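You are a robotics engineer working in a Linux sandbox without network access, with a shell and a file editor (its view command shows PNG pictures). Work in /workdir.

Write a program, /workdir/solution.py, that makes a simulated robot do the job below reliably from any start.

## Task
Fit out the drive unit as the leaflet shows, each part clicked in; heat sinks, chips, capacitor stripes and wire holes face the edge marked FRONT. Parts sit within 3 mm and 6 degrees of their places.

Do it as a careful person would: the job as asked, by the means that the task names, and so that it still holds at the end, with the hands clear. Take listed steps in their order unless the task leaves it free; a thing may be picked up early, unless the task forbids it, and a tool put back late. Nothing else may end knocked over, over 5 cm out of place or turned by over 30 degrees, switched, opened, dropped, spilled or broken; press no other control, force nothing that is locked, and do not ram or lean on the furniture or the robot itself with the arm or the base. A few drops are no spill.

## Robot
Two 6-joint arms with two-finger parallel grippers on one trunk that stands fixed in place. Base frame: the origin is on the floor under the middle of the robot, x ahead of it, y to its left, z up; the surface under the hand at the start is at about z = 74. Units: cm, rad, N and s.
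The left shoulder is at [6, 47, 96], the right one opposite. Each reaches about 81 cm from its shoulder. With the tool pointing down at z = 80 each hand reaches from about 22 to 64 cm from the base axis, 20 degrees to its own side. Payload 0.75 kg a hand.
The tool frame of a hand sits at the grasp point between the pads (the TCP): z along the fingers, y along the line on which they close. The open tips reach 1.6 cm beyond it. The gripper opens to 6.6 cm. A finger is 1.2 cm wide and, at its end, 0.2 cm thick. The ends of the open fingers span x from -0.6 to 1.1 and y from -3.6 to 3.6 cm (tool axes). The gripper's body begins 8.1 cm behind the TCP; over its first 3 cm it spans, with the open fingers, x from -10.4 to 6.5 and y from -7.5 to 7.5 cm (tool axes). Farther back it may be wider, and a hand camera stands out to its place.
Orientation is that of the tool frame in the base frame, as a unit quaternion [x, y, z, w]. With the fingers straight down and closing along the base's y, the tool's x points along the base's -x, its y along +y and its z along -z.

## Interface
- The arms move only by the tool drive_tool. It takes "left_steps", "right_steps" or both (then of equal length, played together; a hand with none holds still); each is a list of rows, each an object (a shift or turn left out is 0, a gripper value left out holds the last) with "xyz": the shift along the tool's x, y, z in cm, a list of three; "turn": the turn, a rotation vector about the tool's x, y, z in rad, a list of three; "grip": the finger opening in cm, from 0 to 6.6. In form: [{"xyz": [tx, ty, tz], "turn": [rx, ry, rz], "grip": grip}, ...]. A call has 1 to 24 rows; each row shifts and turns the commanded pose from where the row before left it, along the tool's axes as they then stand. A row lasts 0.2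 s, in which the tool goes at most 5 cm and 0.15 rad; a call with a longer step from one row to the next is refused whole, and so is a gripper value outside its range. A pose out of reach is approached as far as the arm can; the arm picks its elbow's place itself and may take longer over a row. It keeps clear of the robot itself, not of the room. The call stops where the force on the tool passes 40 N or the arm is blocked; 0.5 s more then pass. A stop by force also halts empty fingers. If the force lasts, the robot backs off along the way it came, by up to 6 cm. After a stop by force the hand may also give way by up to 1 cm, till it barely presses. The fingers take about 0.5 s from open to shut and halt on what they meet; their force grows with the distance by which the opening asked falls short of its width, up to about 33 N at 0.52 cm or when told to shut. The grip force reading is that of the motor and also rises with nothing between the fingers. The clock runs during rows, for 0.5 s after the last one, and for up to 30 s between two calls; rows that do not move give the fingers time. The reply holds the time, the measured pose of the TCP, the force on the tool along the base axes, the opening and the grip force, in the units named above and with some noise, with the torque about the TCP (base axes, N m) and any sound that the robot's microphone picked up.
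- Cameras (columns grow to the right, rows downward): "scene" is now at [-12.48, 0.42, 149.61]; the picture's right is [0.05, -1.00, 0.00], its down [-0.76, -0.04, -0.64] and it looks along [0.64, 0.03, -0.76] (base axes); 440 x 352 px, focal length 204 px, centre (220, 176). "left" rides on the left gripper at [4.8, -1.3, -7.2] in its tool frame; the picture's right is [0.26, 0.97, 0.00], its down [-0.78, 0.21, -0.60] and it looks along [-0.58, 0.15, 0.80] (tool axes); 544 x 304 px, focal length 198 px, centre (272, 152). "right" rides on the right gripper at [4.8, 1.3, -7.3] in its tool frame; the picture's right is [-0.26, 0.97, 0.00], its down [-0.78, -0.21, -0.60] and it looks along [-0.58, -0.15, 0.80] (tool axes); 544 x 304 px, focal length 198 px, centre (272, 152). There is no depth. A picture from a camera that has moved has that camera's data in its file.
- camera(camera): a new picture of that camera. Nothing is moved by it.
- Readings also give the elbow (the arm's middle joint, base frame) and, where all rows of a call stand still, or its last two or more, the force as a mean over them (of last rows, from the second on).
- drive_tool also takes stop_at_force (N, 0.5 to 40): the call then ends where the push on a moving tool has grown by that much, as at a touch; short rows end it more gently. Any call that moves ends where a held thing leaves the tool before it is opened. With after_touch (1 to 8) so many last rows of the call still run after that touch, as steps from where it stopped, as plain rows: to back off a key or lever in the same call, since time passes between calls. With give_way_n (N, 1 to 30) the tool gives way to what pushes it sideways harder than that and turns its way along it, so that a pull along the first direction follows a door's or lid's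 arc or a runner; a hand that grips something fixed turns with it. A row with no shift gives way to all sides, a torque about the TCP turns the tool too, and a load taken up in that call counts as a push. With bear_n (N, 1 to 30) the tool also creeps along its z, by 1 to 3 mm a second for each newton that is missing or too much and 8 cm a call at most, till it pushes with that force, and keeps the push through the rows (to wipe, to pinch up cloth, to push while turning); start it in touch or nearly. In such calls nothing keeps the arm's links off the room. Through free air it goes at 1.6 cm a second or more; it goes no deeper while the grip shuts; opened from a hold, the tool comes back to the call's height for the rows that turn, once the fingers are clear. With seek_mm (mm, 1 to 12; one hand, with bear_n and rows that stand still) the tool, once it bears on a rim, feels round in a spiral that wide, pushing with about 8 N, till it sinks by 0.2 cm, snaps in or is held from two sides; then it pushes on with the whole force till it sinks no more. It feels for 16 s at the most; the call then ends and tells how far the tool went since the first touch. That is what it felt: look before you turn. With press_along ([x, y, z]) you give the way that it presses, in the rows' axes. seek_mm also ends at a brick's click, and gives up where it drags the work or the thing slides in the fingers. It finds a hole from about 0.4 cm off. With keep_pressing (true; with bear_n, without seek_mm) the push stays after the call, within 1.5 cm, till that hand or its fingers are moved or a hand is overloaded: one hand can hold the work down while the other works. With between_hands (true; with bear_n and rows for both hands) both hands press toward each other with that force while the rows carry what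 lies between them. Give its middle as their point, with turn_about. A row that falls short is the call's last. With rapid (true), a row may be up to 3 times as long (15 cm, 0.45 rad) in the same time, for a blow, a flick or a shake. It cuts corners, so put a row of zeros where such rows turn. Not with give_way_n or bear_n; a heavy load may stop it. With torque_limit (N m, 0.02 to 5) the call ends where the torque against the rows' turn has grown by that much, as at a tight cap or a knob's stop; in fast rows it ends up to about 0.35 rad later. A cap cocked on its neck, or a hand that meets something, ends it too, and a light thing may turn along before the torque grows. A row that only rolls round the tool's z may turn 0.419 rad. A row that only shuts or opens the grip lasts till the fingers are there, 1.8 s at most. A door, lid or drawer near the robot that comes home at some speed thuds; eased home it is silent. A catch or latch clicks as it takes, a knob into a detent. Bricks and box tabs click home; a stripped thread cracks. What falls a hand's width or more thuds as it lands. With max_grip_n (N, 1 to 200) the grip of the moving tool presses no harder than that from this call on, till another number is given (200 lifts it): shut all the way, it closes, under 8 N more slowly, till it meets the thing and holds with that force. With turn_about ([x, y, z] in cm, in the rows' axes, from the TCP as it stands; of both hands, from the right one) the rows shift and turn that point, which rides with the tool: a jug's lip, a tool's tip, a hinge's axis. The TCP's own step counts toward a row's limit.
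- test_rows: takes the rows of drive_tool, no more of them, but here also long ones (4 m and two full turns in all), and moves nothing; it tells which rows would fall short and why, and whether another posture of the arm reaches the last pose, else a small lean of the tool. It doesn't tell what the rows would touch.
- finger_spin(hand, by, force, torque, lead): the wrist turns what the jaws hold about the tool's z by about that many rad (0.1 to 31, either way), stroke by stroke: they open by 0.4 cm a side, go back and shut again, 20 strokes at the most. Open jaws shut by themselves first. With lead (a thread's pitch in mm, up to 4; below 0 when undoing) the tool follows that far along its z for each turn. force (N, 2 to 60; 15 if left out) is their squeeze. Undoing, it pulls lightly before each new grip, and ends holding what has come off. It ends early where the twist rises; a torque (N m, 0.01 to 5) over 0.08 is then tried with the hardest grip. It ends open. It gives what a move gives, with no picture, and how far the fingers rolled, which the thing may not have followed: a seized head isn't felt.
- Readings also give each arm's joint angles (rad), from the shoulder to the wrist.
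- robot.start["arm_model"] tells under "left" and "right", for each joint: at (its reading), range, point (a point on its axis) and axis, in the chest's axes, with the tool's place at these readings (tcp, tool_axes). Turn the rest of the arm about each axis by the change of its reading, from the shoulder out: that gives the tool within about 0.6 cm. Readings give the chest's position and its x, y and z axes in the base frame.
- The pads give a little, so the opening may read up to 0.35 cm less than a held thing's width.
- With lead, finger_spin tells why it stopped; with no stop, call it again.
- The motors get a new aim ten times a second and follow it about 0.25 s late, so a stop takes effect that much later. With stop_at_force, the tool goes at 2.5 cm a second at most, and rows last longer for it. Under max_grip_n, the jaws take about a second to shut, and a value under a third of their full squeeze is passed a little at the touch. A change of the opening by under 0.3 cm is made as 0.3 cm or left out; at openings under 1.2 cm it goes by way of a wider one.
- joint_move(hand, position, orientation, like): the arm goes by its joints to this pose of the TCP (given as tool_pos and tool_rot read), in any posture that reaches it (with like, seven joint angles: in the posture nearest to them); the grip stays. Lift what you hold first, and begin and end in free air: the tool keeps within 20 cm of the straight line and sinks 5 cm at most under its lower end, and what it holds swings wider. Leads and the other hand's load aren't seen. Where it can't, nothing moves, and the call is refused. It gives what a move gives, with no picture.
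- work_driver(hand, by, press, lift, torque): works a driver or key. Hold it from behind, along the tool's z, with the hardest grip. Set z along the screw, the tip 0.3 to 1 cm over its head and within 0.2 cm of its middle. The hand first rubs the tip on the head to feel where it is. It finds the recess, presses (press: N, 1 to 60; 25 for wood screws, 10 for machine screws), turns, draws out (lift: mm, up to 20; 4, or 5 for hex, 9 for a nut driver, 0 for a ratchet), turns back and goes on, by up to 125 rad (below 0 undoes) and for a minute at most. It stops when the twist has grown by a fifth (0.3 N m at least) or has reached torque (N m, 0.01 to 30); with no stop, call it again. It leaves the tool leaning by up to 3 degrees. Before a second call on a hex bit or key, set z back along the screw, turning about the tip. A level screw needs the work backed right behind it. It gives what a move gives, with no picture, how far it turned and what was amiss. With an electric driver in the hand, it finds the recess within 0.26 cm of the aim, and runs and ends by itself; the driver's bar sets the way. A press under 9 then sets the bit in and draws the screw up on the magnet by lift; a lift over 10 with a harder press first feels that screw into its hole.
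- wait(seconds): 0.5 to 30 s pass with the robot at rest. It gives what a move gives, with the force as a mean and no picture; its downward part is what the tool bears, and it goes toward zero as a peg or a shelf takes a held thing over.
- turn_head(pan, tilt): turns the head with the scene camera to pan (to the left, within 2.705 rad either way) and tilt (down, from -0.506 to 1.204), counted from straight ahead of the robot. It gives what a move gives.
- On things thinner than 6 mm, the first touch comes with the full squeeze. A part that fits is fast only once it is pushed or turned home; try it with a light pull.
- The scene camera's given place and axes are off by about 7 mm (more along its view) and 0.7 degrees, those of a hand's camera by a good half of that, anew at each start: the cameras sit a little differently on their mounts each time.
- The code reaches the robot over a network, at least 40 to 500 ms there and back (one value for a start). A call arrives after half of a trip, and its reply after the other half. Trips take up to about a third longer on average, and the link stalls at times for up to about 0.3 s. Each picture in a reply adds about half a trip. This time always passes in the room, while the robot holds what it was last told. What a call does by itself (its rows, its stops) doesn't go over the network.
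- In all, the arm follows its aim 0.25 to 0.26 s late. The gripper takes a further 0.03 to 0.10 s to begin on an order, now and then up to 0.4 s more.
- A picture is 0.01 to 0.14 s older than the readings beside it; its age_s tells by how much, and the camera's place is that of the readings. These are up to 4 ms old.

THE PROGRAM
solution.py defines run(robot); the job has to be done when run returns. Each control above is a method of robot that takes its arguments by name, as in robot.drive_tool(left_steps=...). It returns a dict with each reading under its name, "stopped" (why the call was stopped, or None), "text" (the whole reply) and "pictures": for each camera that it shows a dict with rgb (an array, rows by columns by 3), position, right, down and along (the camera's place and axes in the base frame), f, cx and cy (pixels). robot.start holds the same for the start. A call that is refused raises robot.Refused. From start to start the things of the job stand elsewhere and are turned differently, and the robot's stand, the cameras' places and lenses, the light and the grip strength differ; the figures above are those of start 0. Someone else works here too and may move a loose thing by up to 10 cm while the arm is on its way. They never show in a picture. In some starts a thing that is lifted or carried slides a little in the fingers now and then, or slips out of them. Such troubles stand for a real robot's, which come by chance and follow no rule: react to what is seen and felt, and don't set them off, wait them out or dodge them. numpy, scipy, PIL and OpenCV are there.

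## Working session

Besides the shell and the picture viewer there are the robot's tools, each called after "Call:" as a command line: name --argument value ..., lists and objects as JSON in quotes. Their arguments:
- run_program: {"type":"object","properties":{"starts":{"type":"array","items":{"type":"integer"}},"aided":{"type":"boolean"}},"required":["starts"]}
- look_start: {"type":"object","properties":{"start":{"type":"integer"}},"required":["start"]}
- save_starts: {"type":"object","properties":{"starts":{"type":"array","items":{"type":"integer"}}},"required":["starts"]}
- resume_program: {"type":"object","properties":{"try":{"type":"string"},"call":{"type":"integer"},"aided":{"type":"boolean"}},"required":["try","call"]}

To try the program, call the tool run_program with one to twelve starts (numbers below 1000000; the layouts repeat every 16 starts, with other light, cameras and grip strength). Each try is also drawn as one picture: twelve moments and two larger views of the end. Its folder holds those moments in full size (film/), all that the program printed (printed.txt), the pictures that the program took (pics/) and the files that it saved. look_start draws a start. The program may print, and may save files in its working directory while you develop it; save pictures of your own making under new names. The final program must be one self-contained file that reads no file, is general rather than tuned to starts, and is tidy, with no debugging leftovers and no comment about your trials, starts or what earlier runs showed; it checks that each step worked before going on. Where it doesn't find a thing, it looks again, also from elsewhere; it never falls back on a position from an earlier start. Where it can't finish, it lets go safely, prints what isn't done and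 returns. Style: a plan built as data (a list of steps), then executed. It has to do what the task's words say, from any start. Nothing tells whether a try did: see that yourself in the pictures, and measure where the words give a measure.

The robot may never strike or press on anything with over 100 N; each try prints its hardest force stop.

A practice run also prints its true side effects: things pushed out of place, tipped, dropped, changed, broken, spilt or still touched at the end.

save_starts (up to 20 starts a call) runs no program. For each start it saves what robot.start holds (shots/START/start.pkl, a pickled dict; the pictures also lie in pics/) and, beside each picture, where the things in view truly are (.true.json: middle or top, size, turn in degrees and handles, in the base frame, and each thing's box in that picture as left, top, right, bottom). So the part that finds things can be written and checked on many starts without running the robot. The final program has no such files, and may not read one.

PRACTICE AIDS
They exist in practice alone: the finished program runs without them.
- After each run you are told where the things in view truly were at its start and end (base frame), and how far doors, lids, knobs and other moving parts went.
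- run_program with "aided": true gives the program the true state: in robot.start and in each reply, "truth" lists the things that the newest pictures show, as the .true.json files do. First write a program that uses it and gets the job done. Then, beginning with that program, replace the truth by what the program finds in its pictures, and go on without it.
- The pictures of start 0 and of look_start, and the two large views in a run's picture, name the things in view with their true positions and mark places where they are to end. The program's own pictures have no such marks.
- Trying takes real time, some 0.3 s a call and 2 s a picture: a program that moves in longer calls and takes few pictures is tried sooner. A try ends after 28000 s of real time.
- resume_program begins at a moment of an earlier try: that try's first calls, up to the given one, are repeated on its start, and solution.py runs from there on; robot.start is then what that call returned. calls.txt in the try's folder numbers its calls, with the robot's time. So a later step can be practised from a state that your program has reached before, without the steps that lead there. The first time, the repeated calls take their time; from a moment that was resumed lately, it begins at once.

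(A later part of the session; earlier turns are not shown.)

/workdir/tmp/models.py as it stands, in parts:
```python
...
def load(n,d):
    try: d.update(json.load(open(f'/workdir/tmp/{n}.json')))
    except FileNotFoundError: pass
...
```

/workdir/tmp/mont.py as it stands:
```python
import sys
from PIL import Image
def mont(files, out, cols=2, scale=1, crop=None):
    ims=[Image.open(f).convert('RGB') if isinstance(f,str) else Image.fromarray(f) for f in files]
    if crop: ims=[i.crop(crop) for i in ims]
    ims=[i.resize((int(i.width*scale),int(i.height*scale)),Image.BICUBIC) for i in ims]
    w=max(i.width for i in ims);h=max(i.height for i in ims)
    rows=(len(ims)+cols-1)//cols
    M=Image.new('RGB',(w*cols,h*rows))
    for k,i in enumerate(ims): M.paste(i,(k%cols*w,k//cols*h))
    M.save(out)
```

```bash
cd /workdir && ls && wc -l src/* tmp/*.py && cat tmp/base.py
```

```text
pics
runs
shots
solution.py
src
start0
tmp
   94 src/a_geom.py
   67 src/b_shapes.py
  224 src/c_vision.py
   82 tmp/base.py
   11 tmp/crops.py
   25 tmp/fitboard.py
   17 tmp/fitboard2.py
   42 tmp/fitfinger.py
   35 tmp/kin.py
   32 tmp/kin2.py
   26 tmp/kin3.py
   14 tmp/lens.py
   91 tmp/models.py
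   11 tmp/mont.py
   30 tmp/ortho.py
  801 total
import numpy as np, time, pickle, cv2
from scipy.spatial.transform import Rotation as Rot
DOWN=np.diag([-1.,1,-1])
def Rz(a): return Rot.from_euler('z',a,degrees=True).as_matrix()
def Ry(a): return Rot.from_euler('y',a,degrees=True).as_matrix()
def Rx(a): return Rot.from_euler('x',a,degrees=True).as_matrix()
class B:
    def __init__(s,robot):
        s.r=robot; s.last=robot.start; s.log=[]
        s.cmd={h:s.pose(h) for h in('left','right')}
    def pose(s,h): return np.array(s.last[h+'_tool_pos'],float),Rot.from_quat(s.last[h+'_tool_rot']).as_matrix()
    def rows(s,p0,R0,p,R,step=3.,ang=0.13,grip=None):
        rv=Rot.from_matrix(R0.T@R).as_rotvec()
        n=int(max(1,np.ceil(np.linalg.norm(p-p0)/step),np.ceil(np.linalg.norm(rv)/ang)))
        out=[];Rc=R0
        for i in range(n):
            d=dict(xyz=(Rc.T@(p-p0)/n).tolist(),turn=(rv/n).tolist())
            if grip is not None:d['grip']=grip
            out.append(d);Rc=Rc@Rot.from_rotvec(rv/n).as_matrix()
        return out
    def move(s,h,p,R,grip=None,frm='cmd',step=3.,**k):
        p=np.array(p,float)
        p0,R0=s.cmd[h] if frm=='cmd' else s.pose(h)
        rows=s.rows(p0,R0,p,R,step=step,grip=grip)
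        for i in range(0,len(rows),24):
            t=time.time()
            s.last=s.r.drive_tool(**{h+'_steps':rows[i:i+24]},**k)
        s.cmd[h]=(p,R)
        q,Q=s.pose(h)
        print(h,'t',s.last['time'],'real %.1f'%(time.time()-t),'to',p.round(2),'err',(q-p).round(2),np.degrees(Rot.from_matrix(Q@R.T).as_rotvec()).round(2),'F',s.last[h+'_contact_force'],s.last['stopped'],list(s.last.get('pictures',{})))
        return s.last
    def snap(s,c,tag=''):
        t=time.time()
        r=s.r.camera(camera=c)
        d={k:v for k,v in r.items() if k!='pictures'}
        d['pic']=dict(r['pictures'][c]); d['cam']=c; d['tag']=tag; d['last']={k:v for k,v in s.last.items() if k not in('pictures',)}
        s.log.append(d)

        return r
    def save(s): pickle.dump(s.log,open('log.pkl','wb'))
SIDE={'left':1,'right':-1}
L1,L2,L3,OFF=30.594,30.0,20.0,np.arctan2(6,30)
LO=np.array([-3.05,-1.815,0.035,-3.054,-1.83,-3.054]);HI=np.array([3.05,1.22,3.1,3.054,2.199,3.054])
def rz(a): c,s=np.cos(a),np.sin(a); return np.array([[c,-s,0],[s,c,0],[0,0,1]])
def ry(a): c,s=np.cos(a),np.sin(a); return np.array([[c,0,s],[0,1,0],[-s,0,c]])
def ik(h,p,R,reach=59.5):
    w=np.array(p)-L3*R[:,2]-[6,47*SIDE[h],96]
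    d=np.linalg.norm(w)
    if d>reach: return None
    a=np.arctan2(w[1],w[0]); e=np.arccos(w[2]/d)
    u=e-np.arccos((L1*L1+d*d-L2*L2)/(2*L1*d)); f=e+np.arccos((L2*L2+d*d-L1*L1)/(2*L2*d))
    M=(rz(a)@ry(f)).T@R
    q=np.array([a,u-OFF,f-u+OFF,np.arctan2(M[1,2],M[0,2]),np.arccos(M[2,2]),np.arctan2(M[2,1],-M[2,0])])
    q[[0,3,5]]*=-SIDE[h]
    return q if (q>LO).all() and (q<HI).all() else None
def campose(pic): return np.array(pic['position']),np.array([pic['right'],pic['down'],pic['along']]).T
def mount(start,h):
    c,C=campose(start['pictures'][h]); p=np.array(start[h+'_tool_pos']);R=Rot.from_quat(start[h+'_tool_rot']).as_matrix()
    return R.T@(c-p),R.T@C
def fk(h,q):
    q=np.array(q,float); q[[0,3,5]]*=-SIDE[h]
    A=rz(q[0]);F=A@ry(q[1]+q[2]);R=F@rz(q[3])@ry(q[4])@rz(q[5])
    return np.array([6,47*SIDE[h],96])+L1*(A@ry(q[1]+OFF))[:,2]+L2*F[:,2]+L3*R[:,2],R
def jmove(s,h,p,R,grip=None,quiet=True,**k):
    p=np.array(p,float)
    q0=ik(h,*s.cmd[h],reach=60.5);q1=ik(h,p,R)
    if q1 is None: print('no ik',p);return None
    n=1
    while True:
        P=[fk(h,q0+(q1-q0)*i/n) for i in range(n+1)]
        rows=[dict(xyz=(a[1].T@(b[0]-a[0])).tolist(),turn=Rot.from_matrix(a[1].T@b[1]).as_rotvec().tolist()) for a,b in zip(P,P[1:])]
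        if all(np.linalg.norm(r['xyz'])<4 and np.linalg.norm(r['turn'])<.145 for r in rows):break
        n+=1
    if grip is not None: rows[0]['grip']=grip
    for i in range(0,len(rows),24):
        s.last=s.r.drive_tool(**{h+'_steps':rows[i:i+24]},**k)
        if s.last['stopped']: print('STOP',s.last['stopped'])
    s.cmd[h]=(p,R);q,Q=s.pose(h)
    if not quiet or np.linalg.norm(q-p)>2.5: print(h,'t',s.last['time'],'to',p.round(2),'err',(q-p).round(2),np.degrees(Rot.from_matrix(Q@R.T).as_rotvec()).round(2),'F',s.last[h+'_contact_force'],s.last['stopped'],extra(s.last))
    return s.last
def extra(r): return [l for l in r['text'].split('\n') if not l.startswith(('time','left_','right_','chest','head','left joints','right joints'))]
B.jmove=jmove
```

```bash
cd /workdir && cat src/a_geom.py src/b_shapes.py src/c_vision.py
```

```text
"""Fits out the drive unit: finds each part, brings it to its socket and clicks it in."""
import itertools

import cv2
import numpy as np
from scipy import sparse
from scipy.spatial.transform import Rotation

cv2.setNumThreads(1)

# ---------------------------------------------------------------- geometry (cm, rad; poses are 4 x 4)

X, Y, Z = np.eye(3)
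DEG = np.pi / 180
norm = np.linalg.norm


def rot_x(a):
    c, s = np.cos(a), np.sin(a)
    return np.array([[1, 0, 0], [0, c, -s], [0, s, c]])


def rot_y(a):
    c, s = np.cos(a), np.sin(a)
    return np.array([[c, 0, s], [0, 1, 0], [-s, 0, c]])


def rot_z(a):
    c, s = np.cos(a), np.sin(a)
    return np.array([[c, -s, 0], [s, c, 0], [0, 0, 1]])


def rot_of(vector):
    return cv2.Rodrigues(np.asarray(vector, float))[0]


def vector_of(rot):
    return Rotation.from_matrix(rot).as_rotvec()


def pose_of(place=(0, 0, 0), rot=None):
    pose = np.eye(4)
    pose[:3, 3] = place
    if rot is not None:
        pose[:3, :3] = rot
    return pose


def inverse(pose):
    return pose_of(-pose[:3, 3] @ pose[:3, :3], pose[:3, :3].T)


def carry(pose, points):
    return np.asarray(points) @ pose[:3, :3].T + pose[:3, 3]


def shifted(pose, shift):
    return pose_of(pose[:3, 3] + shift, pose[:3, :3])


def stepped(pose, step):
    """The pose after a shift and a turn along its own axes."""
    return pose @ pose_of(step[:3], rot_of(step[3:]))


def step_between(start, end):
    rel = inverse(start) @ end
    return np.r_[rel[:3, 3], vector_of(rel[:3, :3])]


def apart(a, b):
    """Distance and angle between two poses."""
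    step = step_between(a, b)
    return norm(step[:3]), norm(step[3:])


def skew(v):
    return np.array([[0, -v[2], v[1]], [v[2], 0, -v[0]], [-v[1], v[0], 0]])


def adjoint(pose):
    """Turns a small step along the axes of a pose into one along the axes of its parent frame."""
    out = np.zeros((6, 6))
    out[:3, :3] = out[3:, 3:] = pose[:3, :3]
    out[:3, 3:] = skew(pose[:3, 3]) @ pose[:3, :3]
    return out


def belief(rot, shift, turn):
    """Information matrix of a pose with spreads given along the axes of its parent frame."""
    both = adjoint(pose_of(rot=rot))
    return both.T @ np.diag(np.r_[shift * np.ones(3), turn * np.ones(3)] ** -2.0) @ both


# ---------------------------------------------------------------- what the things look like

PAINT = dict(
    pcb=(58, 108, 62), black=(52, 51, 52), white=(215, 212, 202), gold=(200, 170, 80), steel=(190, 190, 182),
    leaf=(58, 118, 64), green=(72, 150, 80), orange=(205, 115, 48), red=(170, 35, 35), yellow=(200, 170, 35),
    blue=(48, 85, 180), navy=(42, 72, 135), tan=(150, 128, 72), copper=(150, 105, 45), hole=(14, 16, 14),
    sleeve=(48, 52, 58), finger=(42, 43, 42), fin=(110, 112, 110))


class Shape:
    """A surface made of painted quadrilaterals; those of one patch share a shade."""

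    def __init__(self):
        self.quads, self.patch, self.paints, self.dims = [], [], [], []

    def add(self, quads, paint, dim=1.0):
        self.quads += list(quads)
        self.patch += [len(self.paints)] * len(quads)
        self.paints.append(paint)
        self.dims.append(dim)

    def band(self, lower, upper, paint, share=1, dim=1.0):
        """The skin between two loops that run anticlockwise."""
        quads = np.stack([lower, np.roll(lower, -1, 0), np.roll(upper, -1, 0), upper], 1)
        for i in range(0, len(quads), share):
            self.add(quads[i:i + share], paint, dim)

    def cap(self, loop, paint, dim=1.0):
        last = len(loop) - 1
        self.add([loop[[i, i + 1, last - i - 1, last - i]] for i in range(len(loop) // 2 - 1)], paint, dim)

    def box(self, x, y, size, bottom, top, paint, lid=None):
        lower, upper = oblong(x, y, size, bottom), oblong(x, y, size, top)
        self.band(lower, upper, paint)
        self.cap(upper, lid or paint)
        self.cap(lower[::-1], paint)

    def well(self, outer, inner, top, paint, share=1):
        """A wall on the loop outer, round a floor whose edge is the loop inner."""
        rims = [loop * (1, 1, 0) + top * Z for loop in (outer, inner)]
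        self.band(outer, rims[0], paint, share)
        self.band(rims[0], rims[1], paint, len(outer))
        self.band(rims[1], inner, paint, share, 0.85)
        self.cap(inner, paint, 0.85)

    def done(self):
        self.quads, self.patch = np.array(self.quads, float), np.array(self.patch)
        q = self.quads
        normals = np.zeros((len(self.paints), 3))
        np.add.at(normals, self.patch, np.cross(q[:, 2] - q[:, 0], q[:, 3] - q[:, 1]))
        self.normals = normals / (norm(normals, axis=1, keepdims=True) + 1e-9)
        self.colours = np.array([PAINT[p] for p in self.paints]) * np.array(self.dims)[:, None]
        self.low, self.high = q.min((0, 1)), q.max((0, 1))
        self.corners = np.array(list(itertools.product(*zip(self.low, self.high))))
        return self


def oblong(x, y, size, z):
    return np.array([[-.5, -.5, 0], [.5, -.5, 0], [.5, .5, 0], [-.5, .5, 0]]) * (*size, 0) + (x, y, z)


def circle(x, y, radius, z, n=20):
    a = np.arange(n) * 2 * np.pi / n
    radius = radius * np.sqrt(2 * np.pi / n / np.sin(2 * np.pi / n))
    return np.c_[x + radius * np.cos(a), y + radius * np.sin(a), np.full(n, z)]


# ---------------------------------------------------------------- drawing shapes and fitting them to pictures


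def runs_of(counts):
    """For runs of these lengths: the run of each element and its place in that run."""
    run = np.repeat(np.arange(len(counts), dtype=np.int32), counts)
    return run, np.arange(len(run), dtype=np.int32) - np.repeat((np.cumsum(counts) - counts).astype(np.int32), counts)


def draw(quads, f, cx, cy, width, height):
    """Per pixel the nearest quadrilateral (counted from 1, 0 for none) and its inverse depth."""
    normals = np.cross(quads[:, 2] - quads[:, 0], quads[:, 3] - quads[:, 1])
    offsets = (normals * quads.mean(1)).sum(1)
    shown = np.flatnonzero((offsets < -1e-6) & (quads[..., 2].max(1) > 0.3))
    quads, planes = quads[shown], normals[shown] / offsets[shown, None]
    edges = np.cross(quads, np.roll(quads, -1, 1)) + (1e-18, 0, -1e-12)
    ahead = quads[..., 2].min(1) > 0.05
    v = f * quads[..., 1] / np.maximum(quads[..., 2], 0.05) + cy - 0.5
    first = np.where(ahead, np.ceil(v.min(1)), 0).clip(0, height).astype(int)
    last = np.where(ahead, np.ceil(v.max(1)), height).clip(0, height).astype(int)
    face, row = runs_of(last - first)
    row = row + first[face]
    y = (row + 0.5 - cy) / f
    a, b, c = edges.T[:, :, face]
    cut = -(b * y + c) / a * f + cx - 0.5
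    left = np.ceil(np.where(a < 0, cut, 0).max(0, initial=0).clip(0, width)).astype(int)
    right = np.ceil(np.where(a > 0, cut, width).min(0, initial=width).clip(0, width)).astype(int)
    counts = np.maximum(right - left, 0)
    along = runs_of(counts)[1]
    plane = planes[face] * 2.0 ** 19
    start = plane[:, 0] * (left + 0.5 - cx) / f + plane[:, 1] * y + plane[:, 2]
    near = np.repeat(start.astype('f'), counts) + np.repeat((plane[:, 0] / f).astype('f'), counts) * along.astype('f')
    packed = (near.clip(0, 2 ** 20 - 1).astype(np.int32) << 11) + np.repeat((shown[face] + 1).astype(np.int32), counts)
    canvas = np.zeros(height * width, np.int32)
    np.maximum.at(canvas, np.repeat(row * width + left, counts) + along, packed)
    canvas = canvas.reshape(height, width)
    return canvas & 2047, (canvas >> 11).astype('f') / 2 ** 19


def blur(image, sigma):
    size = 2 * int(2.5 * sigma + 0.5) + 1
    return cv2.GaussianBlur(image, (size, size), sigma)


def grow(image, by):
    return cv2.dilate(image, np.ones((2 * by + 1, 2 * by + 1), np.uint8))


def shrink(image, by):
    height, width = image.shape[0] // by, image.shape[1] // by
    return cv2.resize(image[:height * by, :width * by], (width, height), interpolation=cv2.INTER_AREA)


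def spread(image, weight):
    """Carries the colours of the weighted pixels smoothly over the whole image."""
    small = shrink(np.dstack([image * weight[..., None], weight]), 2)
    field = blur(small, 1.0) + 0.02 * blur(small, 4.0) + 1e-4 * (small.mean((0, 1)) + 1e-6)
    return cv2.resize(field[..., :3] / field[..., 3:], image.shape[1::-1])


def detail(image):
    return blur(image, 0.7) - blur(image, 2.5)


class View:
    """A picture with its camera; free is 1 where the camera's own fingers are not in the way."""

    def __init__(self, picture):
        self.rgb = np.ascontiguousarray(picture['rgb'], np.uint8)
        self.f, self.cx, self.cy = picture['f'], picture['cx'], picture['cy']
        axes = np.array([picture['right'], picture['down'], picture['along']]).T
        self.pose = pose_of(picture['position'], rot_of(vector_of(axes)))
        self.height, self.width = self.rgb.shape[:2]
        self.free = np.ones((self.height, self.width), 'f')

    def pixels(self, points):
        """Picture places of points in the camera's frame."""
        return points[..., :2] / np.maximum(points[..., 2:], 0.3) * self.f + (self.cx, self.cy)

    def ray(self, u, v):
        return self.pose[:3, :3] @ ((u - self.cx) / self.f, (v - self.cy) / self.f, 1)

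    def window(self, points, scale, margin=7):
        """Left, top, right and bottom round points, in pixels that are scale times as wide."""
        uv = self.pixels(points) / scale
        size = (self.width // scale, self.height // scale)
        return np.r_[np.clip(uv.min(0) - margin, 0, size), np.clip(uv.max(0) + margin + 1, 0, size)].astype(int)

    def outline(self, quads):
        return (draw(quads, self.f, self.cx, self.cy, self.width, self.height)[0] > 0).astype('f')


class Sketch:
    """A shape drawn into a window of a view, with its shades matched to what the view shows."""

    def __init__(self, view, shape, pose, scale, window, cover=None, trust=6.0):
        left, top, right, bottom = window
        width, height = right - left, bottom - top
        self.f, self.cx, self.cy = view.f / scale, view.cx / scale - left, view.cy / scale - top
        self.size, self.cover = (width, height), cover
        self.fine = 3 if width * height < 16000 else 2
        part = np.s_[top * scale:bottom * scale, left * scale:right * scale]
        self.seen = shrink(view.rgb[part].astype('f'), scale)
        shares, self.near = self.shares(shape, pose)
        glossy = np.array([0, 0] + [p == 'pcb' for p in shape.paints], 'f')
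        outside, hidden, gloss = (shares @ np.c_[np.eye(len(glossy), 2, dtype='f'), glossy]).T.reshape(3, height, width)
        self.inside = 1 - outside - hidden
        self.free = 1 - grow(((hidden > 0) | (shrink(view.free[part], scale) < 0.99)).astype('f'), 1)
        self.ground = np.zeros_like(self.seen)
        for area in (outside, gloss):
            if area.any():
                self.ground += area[..., None] * spread(self.seen, (grow(1 - area, 1) < 0.01) * self.free)
        up = shape.normals @ (view.pose[2, :3] @ pose[:3, :3])
        guess = np.vstack([np.zeros((2, 3)), shape.colours * (0.58 + 0.42 * up.clip(-0.3, 1))[:, None]]).astype('f')
        solid = ((self.inside - gloss > 0.9) * self.free).ravel()
        gain = (solid @ self.seen.reshape(-1, 3).sum(1) + 3e3) / (solid @ (shares @ guess.sum(1)) + 3e3)
        painted = (1 - glossy)[:, None] * (np.arange(len(glossy)) > 1)[:, None]
        self.guess = guess * np.float32(np.clip(gain, 0.6, 1.5)) * painted
        self.colours = self.guess.copy()
        self.counts = (shares.T @ self.free.ravel())[:, None]
        for _ in range(3 if trust < np.inf else 0):
            miss = (self.seen - self.paint(shares)) * self.free[..., None]
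            pull = shares.T @ miss.reshape(-1, 3) + trust * (self.guess - self.colours)
            self.colours += painted * pull / (self.counts + trust)
        self.drawn = self.paint(shares)
        self.drawn += (self.seen - self.drawn) * (1 - self.free[..., None])

    def shares(self, shape, pose):
        """How much of each pixel is ground, cover and each patch; and each pixel's inverse depth."""
        (width, height), n = self.size, self.fine
        quads, patch = carry(pose, shape.quads), np.r_[0, shape.patch + 2]
        if self.cover is not None:
            quads, patch = np.concatenate([quads, self.cover]), np.r_[patch, np.ones(len(self.cover), int)]
        faces, near = draw(quads, self.f * n, self.cx * n, self.cy * n, width * n, height * n)
        labels = patch.astype(np.int32)[faces.reshape(height, n, width, n).transpose(0, 2, 1, 3).ravel()]
        parts = (np.full(len(labels), 1 / n ** 2, 'f'), labels, np.arange(0, len(labels) + 1, n * n, dtype=np.int32))
        return sparse.csr_matrix(parts, shape=(width * height, len(shape.paints) + 2)), grow(near, 1)[1::n, 1::n]

    def paint(self, shares):
        return blur((shares @ self.colours).reshape(self.seen.shape) + self.ground, 0.55)

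    def slopes(self, pose):
        """The telling pixels, their points on the shape and how their colours change with the pose."""
        self.model = detail(self.drawn)
        du, dv = (cv2.Sobel(self.model, -1, *d, ksize=1, scale=0.5) for d in ((1, 0), (0, 1)))
        near = grow(self.near, 1)
        near = np.where(near > 0, near, grow(near, 2))
        usable = (near > 0) & (grow(1 - self.free, 1) == 0) & (cv2.transform(du * du + dv * dv, np.ones((1, 3))) > 1.0)
        usable[:2] = usable[-2:] = usable[:, :2] = usable[:, -2:] = False
        v, u = np.nonzero(usable)
        thin = len(u) // 6000 + 1
        v, u = v[::thin], u[::thin]
        rays = np.c_[(u + 0.5 - self.cx) / self.f, (v + 0.5 - self.cy) / self.f, np.ones(len(u))]
        points = carry(inverse(pose), rays / near[v, u, None])
        flows = [(pose[i, :3] - rays[:, i, None] * pose[2, :3]) * (self.f * near[v, u, None]) for i in (0, 1)]
        flow_u, flow_v = (np.hstack([flow, np.cross(points, flow)]).astype('f')[:, None] for flow in flows)
        return v, u, points, du[v, u, :, None] * flow_u + dv[v, u, :, None] * flow_v


class Fit:
    """The pose of a shape in a camera's frame, the information on it and how well the picture agrees (0 to 1)."""

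    def __init__(self, view, shape, pose, scales, prior, expected=None, cover=None):
        self.pose, self.info, self.match, self.sketch = pose, np.zeros((6, 6)), 0.0, None
        expected = pose if expected is None else expected
        for scale in scales:
            window = view.window(carry(self.pose, shape.corners), scale)
            if min(window[2:] - window[:2]) < 8:
                return
            self.sketch = Sketch(view, shape, self.pose, scale, window, cover, 6.0 if scale == 1 else 20.0)
            self.improve(self.sketch, prior, expected)

    def improve(self, sketch, prior, expected):
        v, u, points, slopes = sketch.slopes(self.pose)
        if len(u) < 12:
            self.match = 0.0
            return
        seen, wanted, flat = detail(sketch.seen), sketch.model[v, u], slopes.reshape(-1, 6)
        plot = np.zeros(sketch.free.shape, 'f')
        plot[v, u] = 1
        density = cv2.blur(plot, (5, 5))[v, u]
        for _ in range(5):
            p = carry(self.pose, points)
            places = p[:, :2] / p[:, 2:] * sketch.f + (sketch.cx - 0.5, sketch.cy - 0.5)
            found = cv2.remap(seen, places.astype('f')[None], None, cv2.INTER_LINEAR)[0]
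            miss = found - wanted
            plot[v, u] = np.einsum('ij,ij->i', miss, miss)
            weight = 0.15 / (12 + cv2.blur(plot, (5, 5))[v, u] / density)
            weighted = flat * np.repeat(weight, 3)[:, None]
            self.info = (weighted.T @ flat).astype(float)
            pull = prior @ step_between(self.pose, expected) - weighted.T @ miss.ravel()
            self.pose = stepped(self.pose, np.linalg.solve(self.info + prior, pull))
        even = 1 / (150 + blur(cv2.transform(sketch.model ** 2, np.ones((1, 3))), 2.0)[v, u, None])
        self.match = float((even * found * wanted).sum() / np.sqrt((even * found ** 2).sum() * (even * wanted ** 2).sum() + 1e-9))


def slide(view, shape, pose, scale, reach, rolls=(0,), cover=None):
    """Turns a pose about the camera to where the shape, slid by up to reach pixels, agrees best."""
    best = (-np.inf, pose)
    pad = int(reach / scale) + 1
    for roll in rolls:
        middle = carry(pose, (shape.low + shape.high) / 2)
        rolled = pose_of(rot=rot_of(middle / norm(middle) * roll)) @ pose
        window = view.window(carry(rolled, shape.corners), scale, pad + 3)
        if min(window[2:] - window[:2]) < 8:
            continue
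        sketch = Sketch(view, shape, rolled, scale, window, cover, np.inf)
        free = 1 - grow(1 - sketch.free, 1)
        v, u = np.nonzero(sketch.inside * free)
        if len(u) < 5:
            continue
        seen, drawn = (d * (free / np.sqrt(blur((d * d).sum(2), 2.0) + 100))[..., None]
                       for d in (detail(sketch.seen), detail(sketch.drawn)))
        drawn *= grow(sketch.inside, 2)[..., None]
        scores = cv2.matchTemplate(np.pad(seen, ((pad, pad), (pad, pad), (0, 0))), drawn, cv2.TM_CCORR)
        scores /= (drawn ** 2).sum() + 1e-6
        _, score, _, at = cv2.minMaxLoc(scores)
        if score > best[0]:
            a = np.array([u.mean() + 0.5 - sketch.cx, v.mean() + 0.5 - sketch.cy, sketch.f])
            b = a + (at[0] - pad, at[1] - pad, 0)
            best = (score, pose_of(rot=rot_of(np.cross(a, b) / norm(a) / norm(b))) @ rolled)
    return best
```

```bash
cd /workdir && cat tmp/models.py; cat tmp/BP.json; cat tmp/FP.json
```

```text
import os; os.environ['OPENBLAS_NUM_THREADS']='1'
import sys,pickle,time,json; sys.path.insert(0,'/workdir/tmp')
from mont import mont
for f in ('a_geom','b_shapes','c_vision'): exec(compile(open(f'/workdir/src/{f}.py').read(),f,'exec'))
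np.set_printoptions(precision=3,suppress=True,linewidth=170)
FZ=[1.6,-1.,-2.4,-3.2,-4.,-4.6,-5.2,-5.7,-6.2,-6.8,-9]
FP=dict(xl0=-.3,xl1=-1.6,yi0=0.02,yi1=.2,yo0=.2,yo1=1.75,yo2=2.2)
FP.update({f'xh{i}':x for i,x in enumerate([.7,1.55,2.,2.3,2.9,3.2,3.25,3.05,2.6,2.,2.])})
def finger_dev(P,gap):
    s=Shape()
    yi=lambda z:P['yi0']+(P['yi1']-P['yi0'])*(1.6-z)/7.6
    xl=lambda z:P['xl0']+(P['xl1']-P['xl0'])*(1.6-z)/7.6
    yo=lambda z:min(P['yo0']+(P['yo1']-P['yo0'])*(1.6-z)/4.8,P['yo2'])
    for sg in(1,-1):
        L=[oblong((xl(z)+P[f'xh{i}'])/2,sg*(gap/2+(yi(z)+yo(z))/2),(P[f'xh{i}']-xl(z),yo(z)-yi(z)),z) for i,z in enumerate(FZ)]
        for a,b in zip(L,L[1:]): s.band(b,a,'finger')
        s.cap(L[0],'finger')
    return s.done()
BP=dict(W=28.,D=19.,zp=2.3,cy=7.4,c0=-10.6,cp=6.7,cl=5.0,cw=1.0,cil=4.4,ciw=.35,cz=3.5,kx=10.1,kl=5.8,kil=5.2,
 ry=2.6,r0=-11.,rp=4.8,rw=2.3,rl=3.3,rt=.2,rz=3.9,rf=2.5,ay=2.6,a0=4.6,ap=6.,ar=1.35,ari=1.0,az=3.5,af=2.5,tby=1.4,tbw=.9,tbl=.7,tbz=3.55,
 hy=-2.2,h0=4.6,hp=6.,hw=3.3,ht=.2,hz=3.2,hf=2.5,fy=-2.2,f0=-11.,fp=4.8,fl=3.3,fw=1.,fil=2.6,fiw=.35,fz=3.6,
 ty=-7.2,t0=-10.8,t1=-3.8,t2=3.,t3=9.8,tw=2.3,tt=.2,tz=3.3,tf=2.5,te=.5,sx=13.3,sy=8.8,we=.05,zs=1.5,gw=.3,gl=.8,g1=.45,g2=.6,g3=.7,g4=1.,sr=.28,sz=.1)
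TL={2:1.72,3:2.48,4:3.24,5:4.0}
def board_dev(P):
    s=Shape();globals().update({'_'+k:v for k,v in P.items()})
    s.cap(oblong(0,0,(_W,_D),_zp),'pcb')
    s.band(oblong(0,0,(_W,_D),_zp-.2),oblong(0,0,(_W,_D),_zp),'leaf')
    s.band(oblong(0,0,(_W+_we,_D+_we),_zs),oblong(0,0,(_W+_we,_D+_we),_zp-.2),'steel');s.band(oblong(0,0,(_W+_we,_D+_we),_zp-.2),oblong(0,0,(_W-.2,_D-.2),_zp-.2),'steel')
    def sock(x,y,o,i,top,fl,paint,gold=0):
        s.well(oblong(x,y,o,_zp),oblong(x,y,i,fl),top,paint)
        if gold:
            s.add([oblong(x+k*gold,y,(_gw,_gl),fl+.03) for k in(-1,1)],'gold')
    for k in range(3):
        sock(_c0+k*_cp,_cy,(_cl,_cw),(_cil,_ciw),_cz,2.5,'black')
        sock(_r0+k*_rp,_ry,(_rw,_rl),(_rw-2*_rt,_rl-2*_rt),_rz,_rf,'black',_g1)
        sock(_f0+k*_fp,_fy,(_fl,_fw),(_fil,_fiw),_fz,2.5,'black')
    sock(_kx,_cy,(_kl,_cw),(_kil,_ciw),_cz,2.5,'white')
    for k in range(2):
        x=_a0+k*_ap
        s.well(circle(x,_ay,_ar,_zp),circle(x,_ay,_ari,_rf),_az,'black',4)
        s.add([oblong(x+j*_g2,_ay,(_gw,_gl),_rf+.03) for j in(-1,1)],'gold')
        s.box(x,_ay-_tby,(_tbw,_tbl),_zp,_tbz,'white')
        sock(_h0+k*_hp,_hy,(_hw,_hw),(_hw-2*_ht,)*2,_hz,_rf,'white',_g3)
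    for x,n in((_t0,3),(_t1,5),(_t2,2),(_t3,4)):
        l=TL[n]+_te
        sock(x,_ty,(l,_tw),(l-2*_tt,_tw-2*_tt),_tz,_rf,'leaf',_g4*TL[n]/4)
    for x in(-_sx,0,_sx):
        for y in(-_sy,_sy): s.band(circle(x,y,_sr,_zp+_sz,8),circle(x,y,.1,_zp+_sz,8),'steel',8)
    return s.done()
def nominal(h):
    s=1 if h=='left' else -1
    al=np.array([-.577,.153*s,.8025]);al/=norm(al);r=np.array([.153*s,.577,0]);r/=norm(r)
    return pose_of((4.82,-1.28*s,-7.25),np.array([r,np.cross(al,r),al]).T)
def overlay(view,shape,pose,S=2,im=None,col=(255,0,255)):
    if im is None: im=cv2.resize((255*(view.rgb/255.)**.75).astype('uint8'),None,fx=S,fy=S,interpolation=cv2.INTER_CUBIC)
    ids=np.r_[0,shape.patch+1][draw(carry(pose,shape.quads),view.f*S,view.cx*S,view.cy*S,view.width*S,view.height*S)[0]]
    e=(ids!=np.roll(ids,1,0))|(ids!=np.roll(ids,1,1)); im[e]=im[e]*.45+np.array(col)*.55
    return im
def load(n,d):
    try: d.update(json.load(open(f'/workdir/tmp/{n}.json')))
    except FileNotFoundError: pass
load('FP',FP);load('BP',BP)
MT=pickle.load(open('/workdir/tmp/mounts.pkl','rb'))
def mkview(r,l):
    v=View(l['pic']);h=l['cam'];M=MT.get((r,h),nominal(h))
    v.free=1-grow(v.outline(carry(inverse(M),finger_dev(FP,l['last'][h+'_finger_gap']).quads)),2)
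    v.tool=pose_of(l['last'][h+'_tool_pos'],Rotation.from_quat(l['last'][h+'_tool_rot']).as_matrix())
    v.read=v.pose;v.pose=v.tool@M;v.mount=M;v.hand=h;v.run=r;v.l={k:x for k,x in l.items() if k!='pic'}
    return v
def bundle(items,make,P,keys,scale,prior,d=.04,sig=.3):
    """items: [view,pose,cover]; refines P in place"""
    S=[make(P)]+[make({**P,k:P[k]+d}) for k in keys];n=len(keys);H=np.zeros((n,n));G=np.zeros(n)
    for v,T,cov in items:
        sk=Sketch(v,S[0],T,scale,v.window(carry(T,S[0].corners),scale),cov)
        vv,uu,pts,sl=sk.slopes(T)
        if len(uu)<50:continue
        col=sk.colours.copy();isg=np.array([1,1]+[p=='pcb' for p in S[0].paints],'f')
        sh0=sk.shares(S[0],T)[0];ispcb=isg.copy();ispcb[:2]=0;isout=isg*0;isout[0]=1
        fl=[spread(sk.seen,(grow(1-(sh0@a).reshape(sk.free.shape),1)<.01)*sk.free) for a in(isout,ispcb)]
        C=np.c_[col,isout,ispcb].astype('f')
        def img(sh):
            a=(sh@C).reshape(*sk.free.shape,5)
            return detail(blur(a[...,:3]+a[...,3:4]*fl[0]+a[...,4:]*fl[1],.55))[vv,uu]
        i0=img(sh0)
        J=np.concatenate([-sl,np.stack([(img(sk.shares(s,T)[0])-i0)/d for s in S[1:]],-1)],-1)
        r=detail(sk.seen)-sk.model;w=np.repeat(.15/(25+cv2.blur((r*r).sum(2),(5,5))[vv,uu]),3)
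        J=J.reshape(-1,n+6).astype(float);A=(J*w[:,None]).T@J;b=(J*w[:,None]).T@r[vv,uu].ravel()
        K=A[6:,:6]@np.linalg.inv(A[:6,:6]+prior);H+=A[6:,6:]-K@A[:6,6:];G+=b[6:]-K@b[:6]
    dd=np.linalg.solve(H+np.eye(n)/sig**2,G)*1.4
    for k,x in zip(keys,dd):P[k]=round(float(P[k]+np.clip(x,-.2,.2)),3)
    return dict(zip(keys,np.sqrt(np.diag(np.linalg.inv(H+np.eye(n)/sig**2))).round(3))),np.abs(dd).max()
{"W": 27.6304, "D": 19.145, "zp": 2.445, "cy": 7.176, "c0": -10.002, "cp": 6.619, "cl": 4.963, "cw": 1.212, "cil": 4.34, "ciw": 0.542, "cz": 3.474, "kx": 10.15, "kl": 5.812, "kil": 5.101, "ry": 2.163, "r0": -11.008, "rp": 4.818, "rw": 2.339, "rl": 3.323, "rt": 0.157, "rz": 3.8969412, "rf": 2.589, "ay": 2.367, "a0": 4.552, "ap": 5.81, "ar": 1.522, "ari": 1.312, "az": 3.344, "af": 2.5751687999999997, "tby": 1.687, "tbw": 0.96, "tbl": 0.79, "tbz": 3.444, "hy": -2.447, "h0": 4.559, "hp": 5.81, "hw": 3.415, "ht": 0.244, "hz": 3.207, "hf": 2.5561756000000004, "fy": -2.553, "f0": -11.004, "fp": 4.82, "fl": 3.354, "fw": 1.144, "fil": 2.744, "fiw": 0.521, "fz": 3.791, "ty": -7.28, "t0": -10.806, "t1": -3.967, "t2": 2.552, "t3": 9.074, "tw": 2.343, "tt": 0.172, "tz": 3.399, "tf": 2.4996840000000002, "te": 0.552, "sx": 13.235, "sy": 9.056, "we": 0.106, "zs": 0.987, "gw": 0.331, "gl": 0.837, "g1": 0.452, "g2": 0.626, "g3": 0.705, "g4": 1.01, "sr": 0.289, "sz": 0.015}{"xl0": -0.215, "xl1": -2.745, "yi0": -0.014, "yi1": 0.664, "yo0": 0.134, "yo1": 2.069, "yo2": 2.465, "xh0": 0.735, "xh1": 1.305, "xh2": 1.604, "xh3": 1.778, "xh4": 1.918, "xh5": 2.617, "xh6": 2.746, "xh7": 2.507, "xh8": 1.951, "xh9": 2.091, "xh10": 1.082}
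```

View /workdir/start0/pics/000_scene.png

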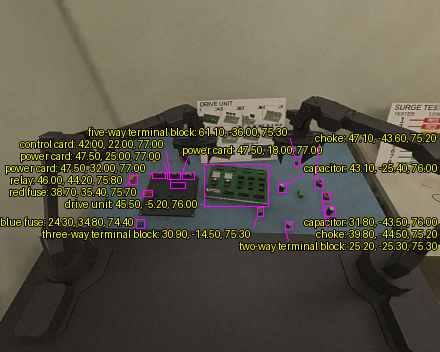

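```bash
cd /workdir && ls shots/0 shots/0/pics; cat tmp/mont.py; python3 - <<'E'
import json,glob
for s in range(16):
    d={}
    for f in sorted(glob.glob(f'shots/{s}/pics/*.true.json')):
        t=json.load(open(f))
        if s==0 and 'scene' in f: print(str(t)[:1200])
E
```

```text
shots/0:
pics
start.pkl

shots/0/pics:
000_left.json
000_left.png
000_left.true.json
000_right.json
000_right.png
000_right.true.json
000_scene.json
000_scene.png
000_scene.true.json
import sys
from PIL import Image
def mont(files, out, cols=2, scale=1, crop=None):
    ims=[Image.open(f).convert('RGB') if isinstance(f,str) else Image.fromarray(f) for f in files]
    if crop: ims=[i.crop(crop) for i in ims]
    ims=[i.resize((int(i.width*scale),int(i.height*scale)),Image.BICUBIC) for i in ims]
    w=max(i.width for i in ims);h=max(i.height for i in ims)
    rows=(len(ims)+cols-1)//cols
    M=Image.new('RGB',(w*cols,h*rows))
    for k,i in enumerate(ims): M.paste(i,(k%cols*w,k//cols*h))
    M.save(out)
{'time_s': 0.0, 'things': [{'name': 'drive unit', 'centre': [45.5, -5.2, 76.0], 'size': [28.0, 19.4, 3.9], 'yaw': 83.0, 'tilt': 0, 'foot_top_z': [74.0, 77.9], 'box': [204, 164, 268, 206]}, {'name': 'power card', 'centre': [47.5, 32.0, 77.0], 'size': [5.4, 1.2, 5.2], 'yaw': -90.0, 'tilt': 2, 'foot_top_z': [74.4, 79.6], 'box': [152, 172, 165, 178]}, {'name': 'power card', 'centre': [47.5, 25.0, 77.0], 'size': [5.4, 1.2, 5.2], 'yaw': -90.0, 'tilt': 2, 'foot_top_z': [74.4, 79.6], 'box': [167, 172, 180, 179]}, {'name': 'power card', 'centre': [47.5, 18.0, 77.0], 'size': [5.4, 1.2, 5.2], 'yaw': -90.0, 'tilt': 2, 'foot_top_z': [74.4, 79.6], 'box': [182, 172, 194, 179]}, {'name': 'control card', 'centre': [42.0, 22.0, 77.0], 'size': [6.2, 0.5, 5.2], 'yaw': -90.0, 'tilt': 1, 'foot_top_z': [74.4, 79.6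], 'box': [170, 182, 185, 188]}, {'name': 'relay', 'centre': [60.1, 22.6, 75.8], 'size': [1.8, 2.8, 3.6], 'yaw': -44.0, 'tilt': 0, 'foot_top_z': [74.0, 77.6]}, {'name': 'relay', 'centre': [46.0, 44.2, 75.8], 'size': [1.8, 2.8, 3.6], 'yaw': 81.0, 'tilt': 0, 'foot_top_z': [74.0, 77.6], 'box': [129, 175, 137, 184]}, {'name': 'capacitor', 'centre': [43.1, -25.4, 76.0], 'size': [2.5, 2.5, 4.0], 'yaw'
```

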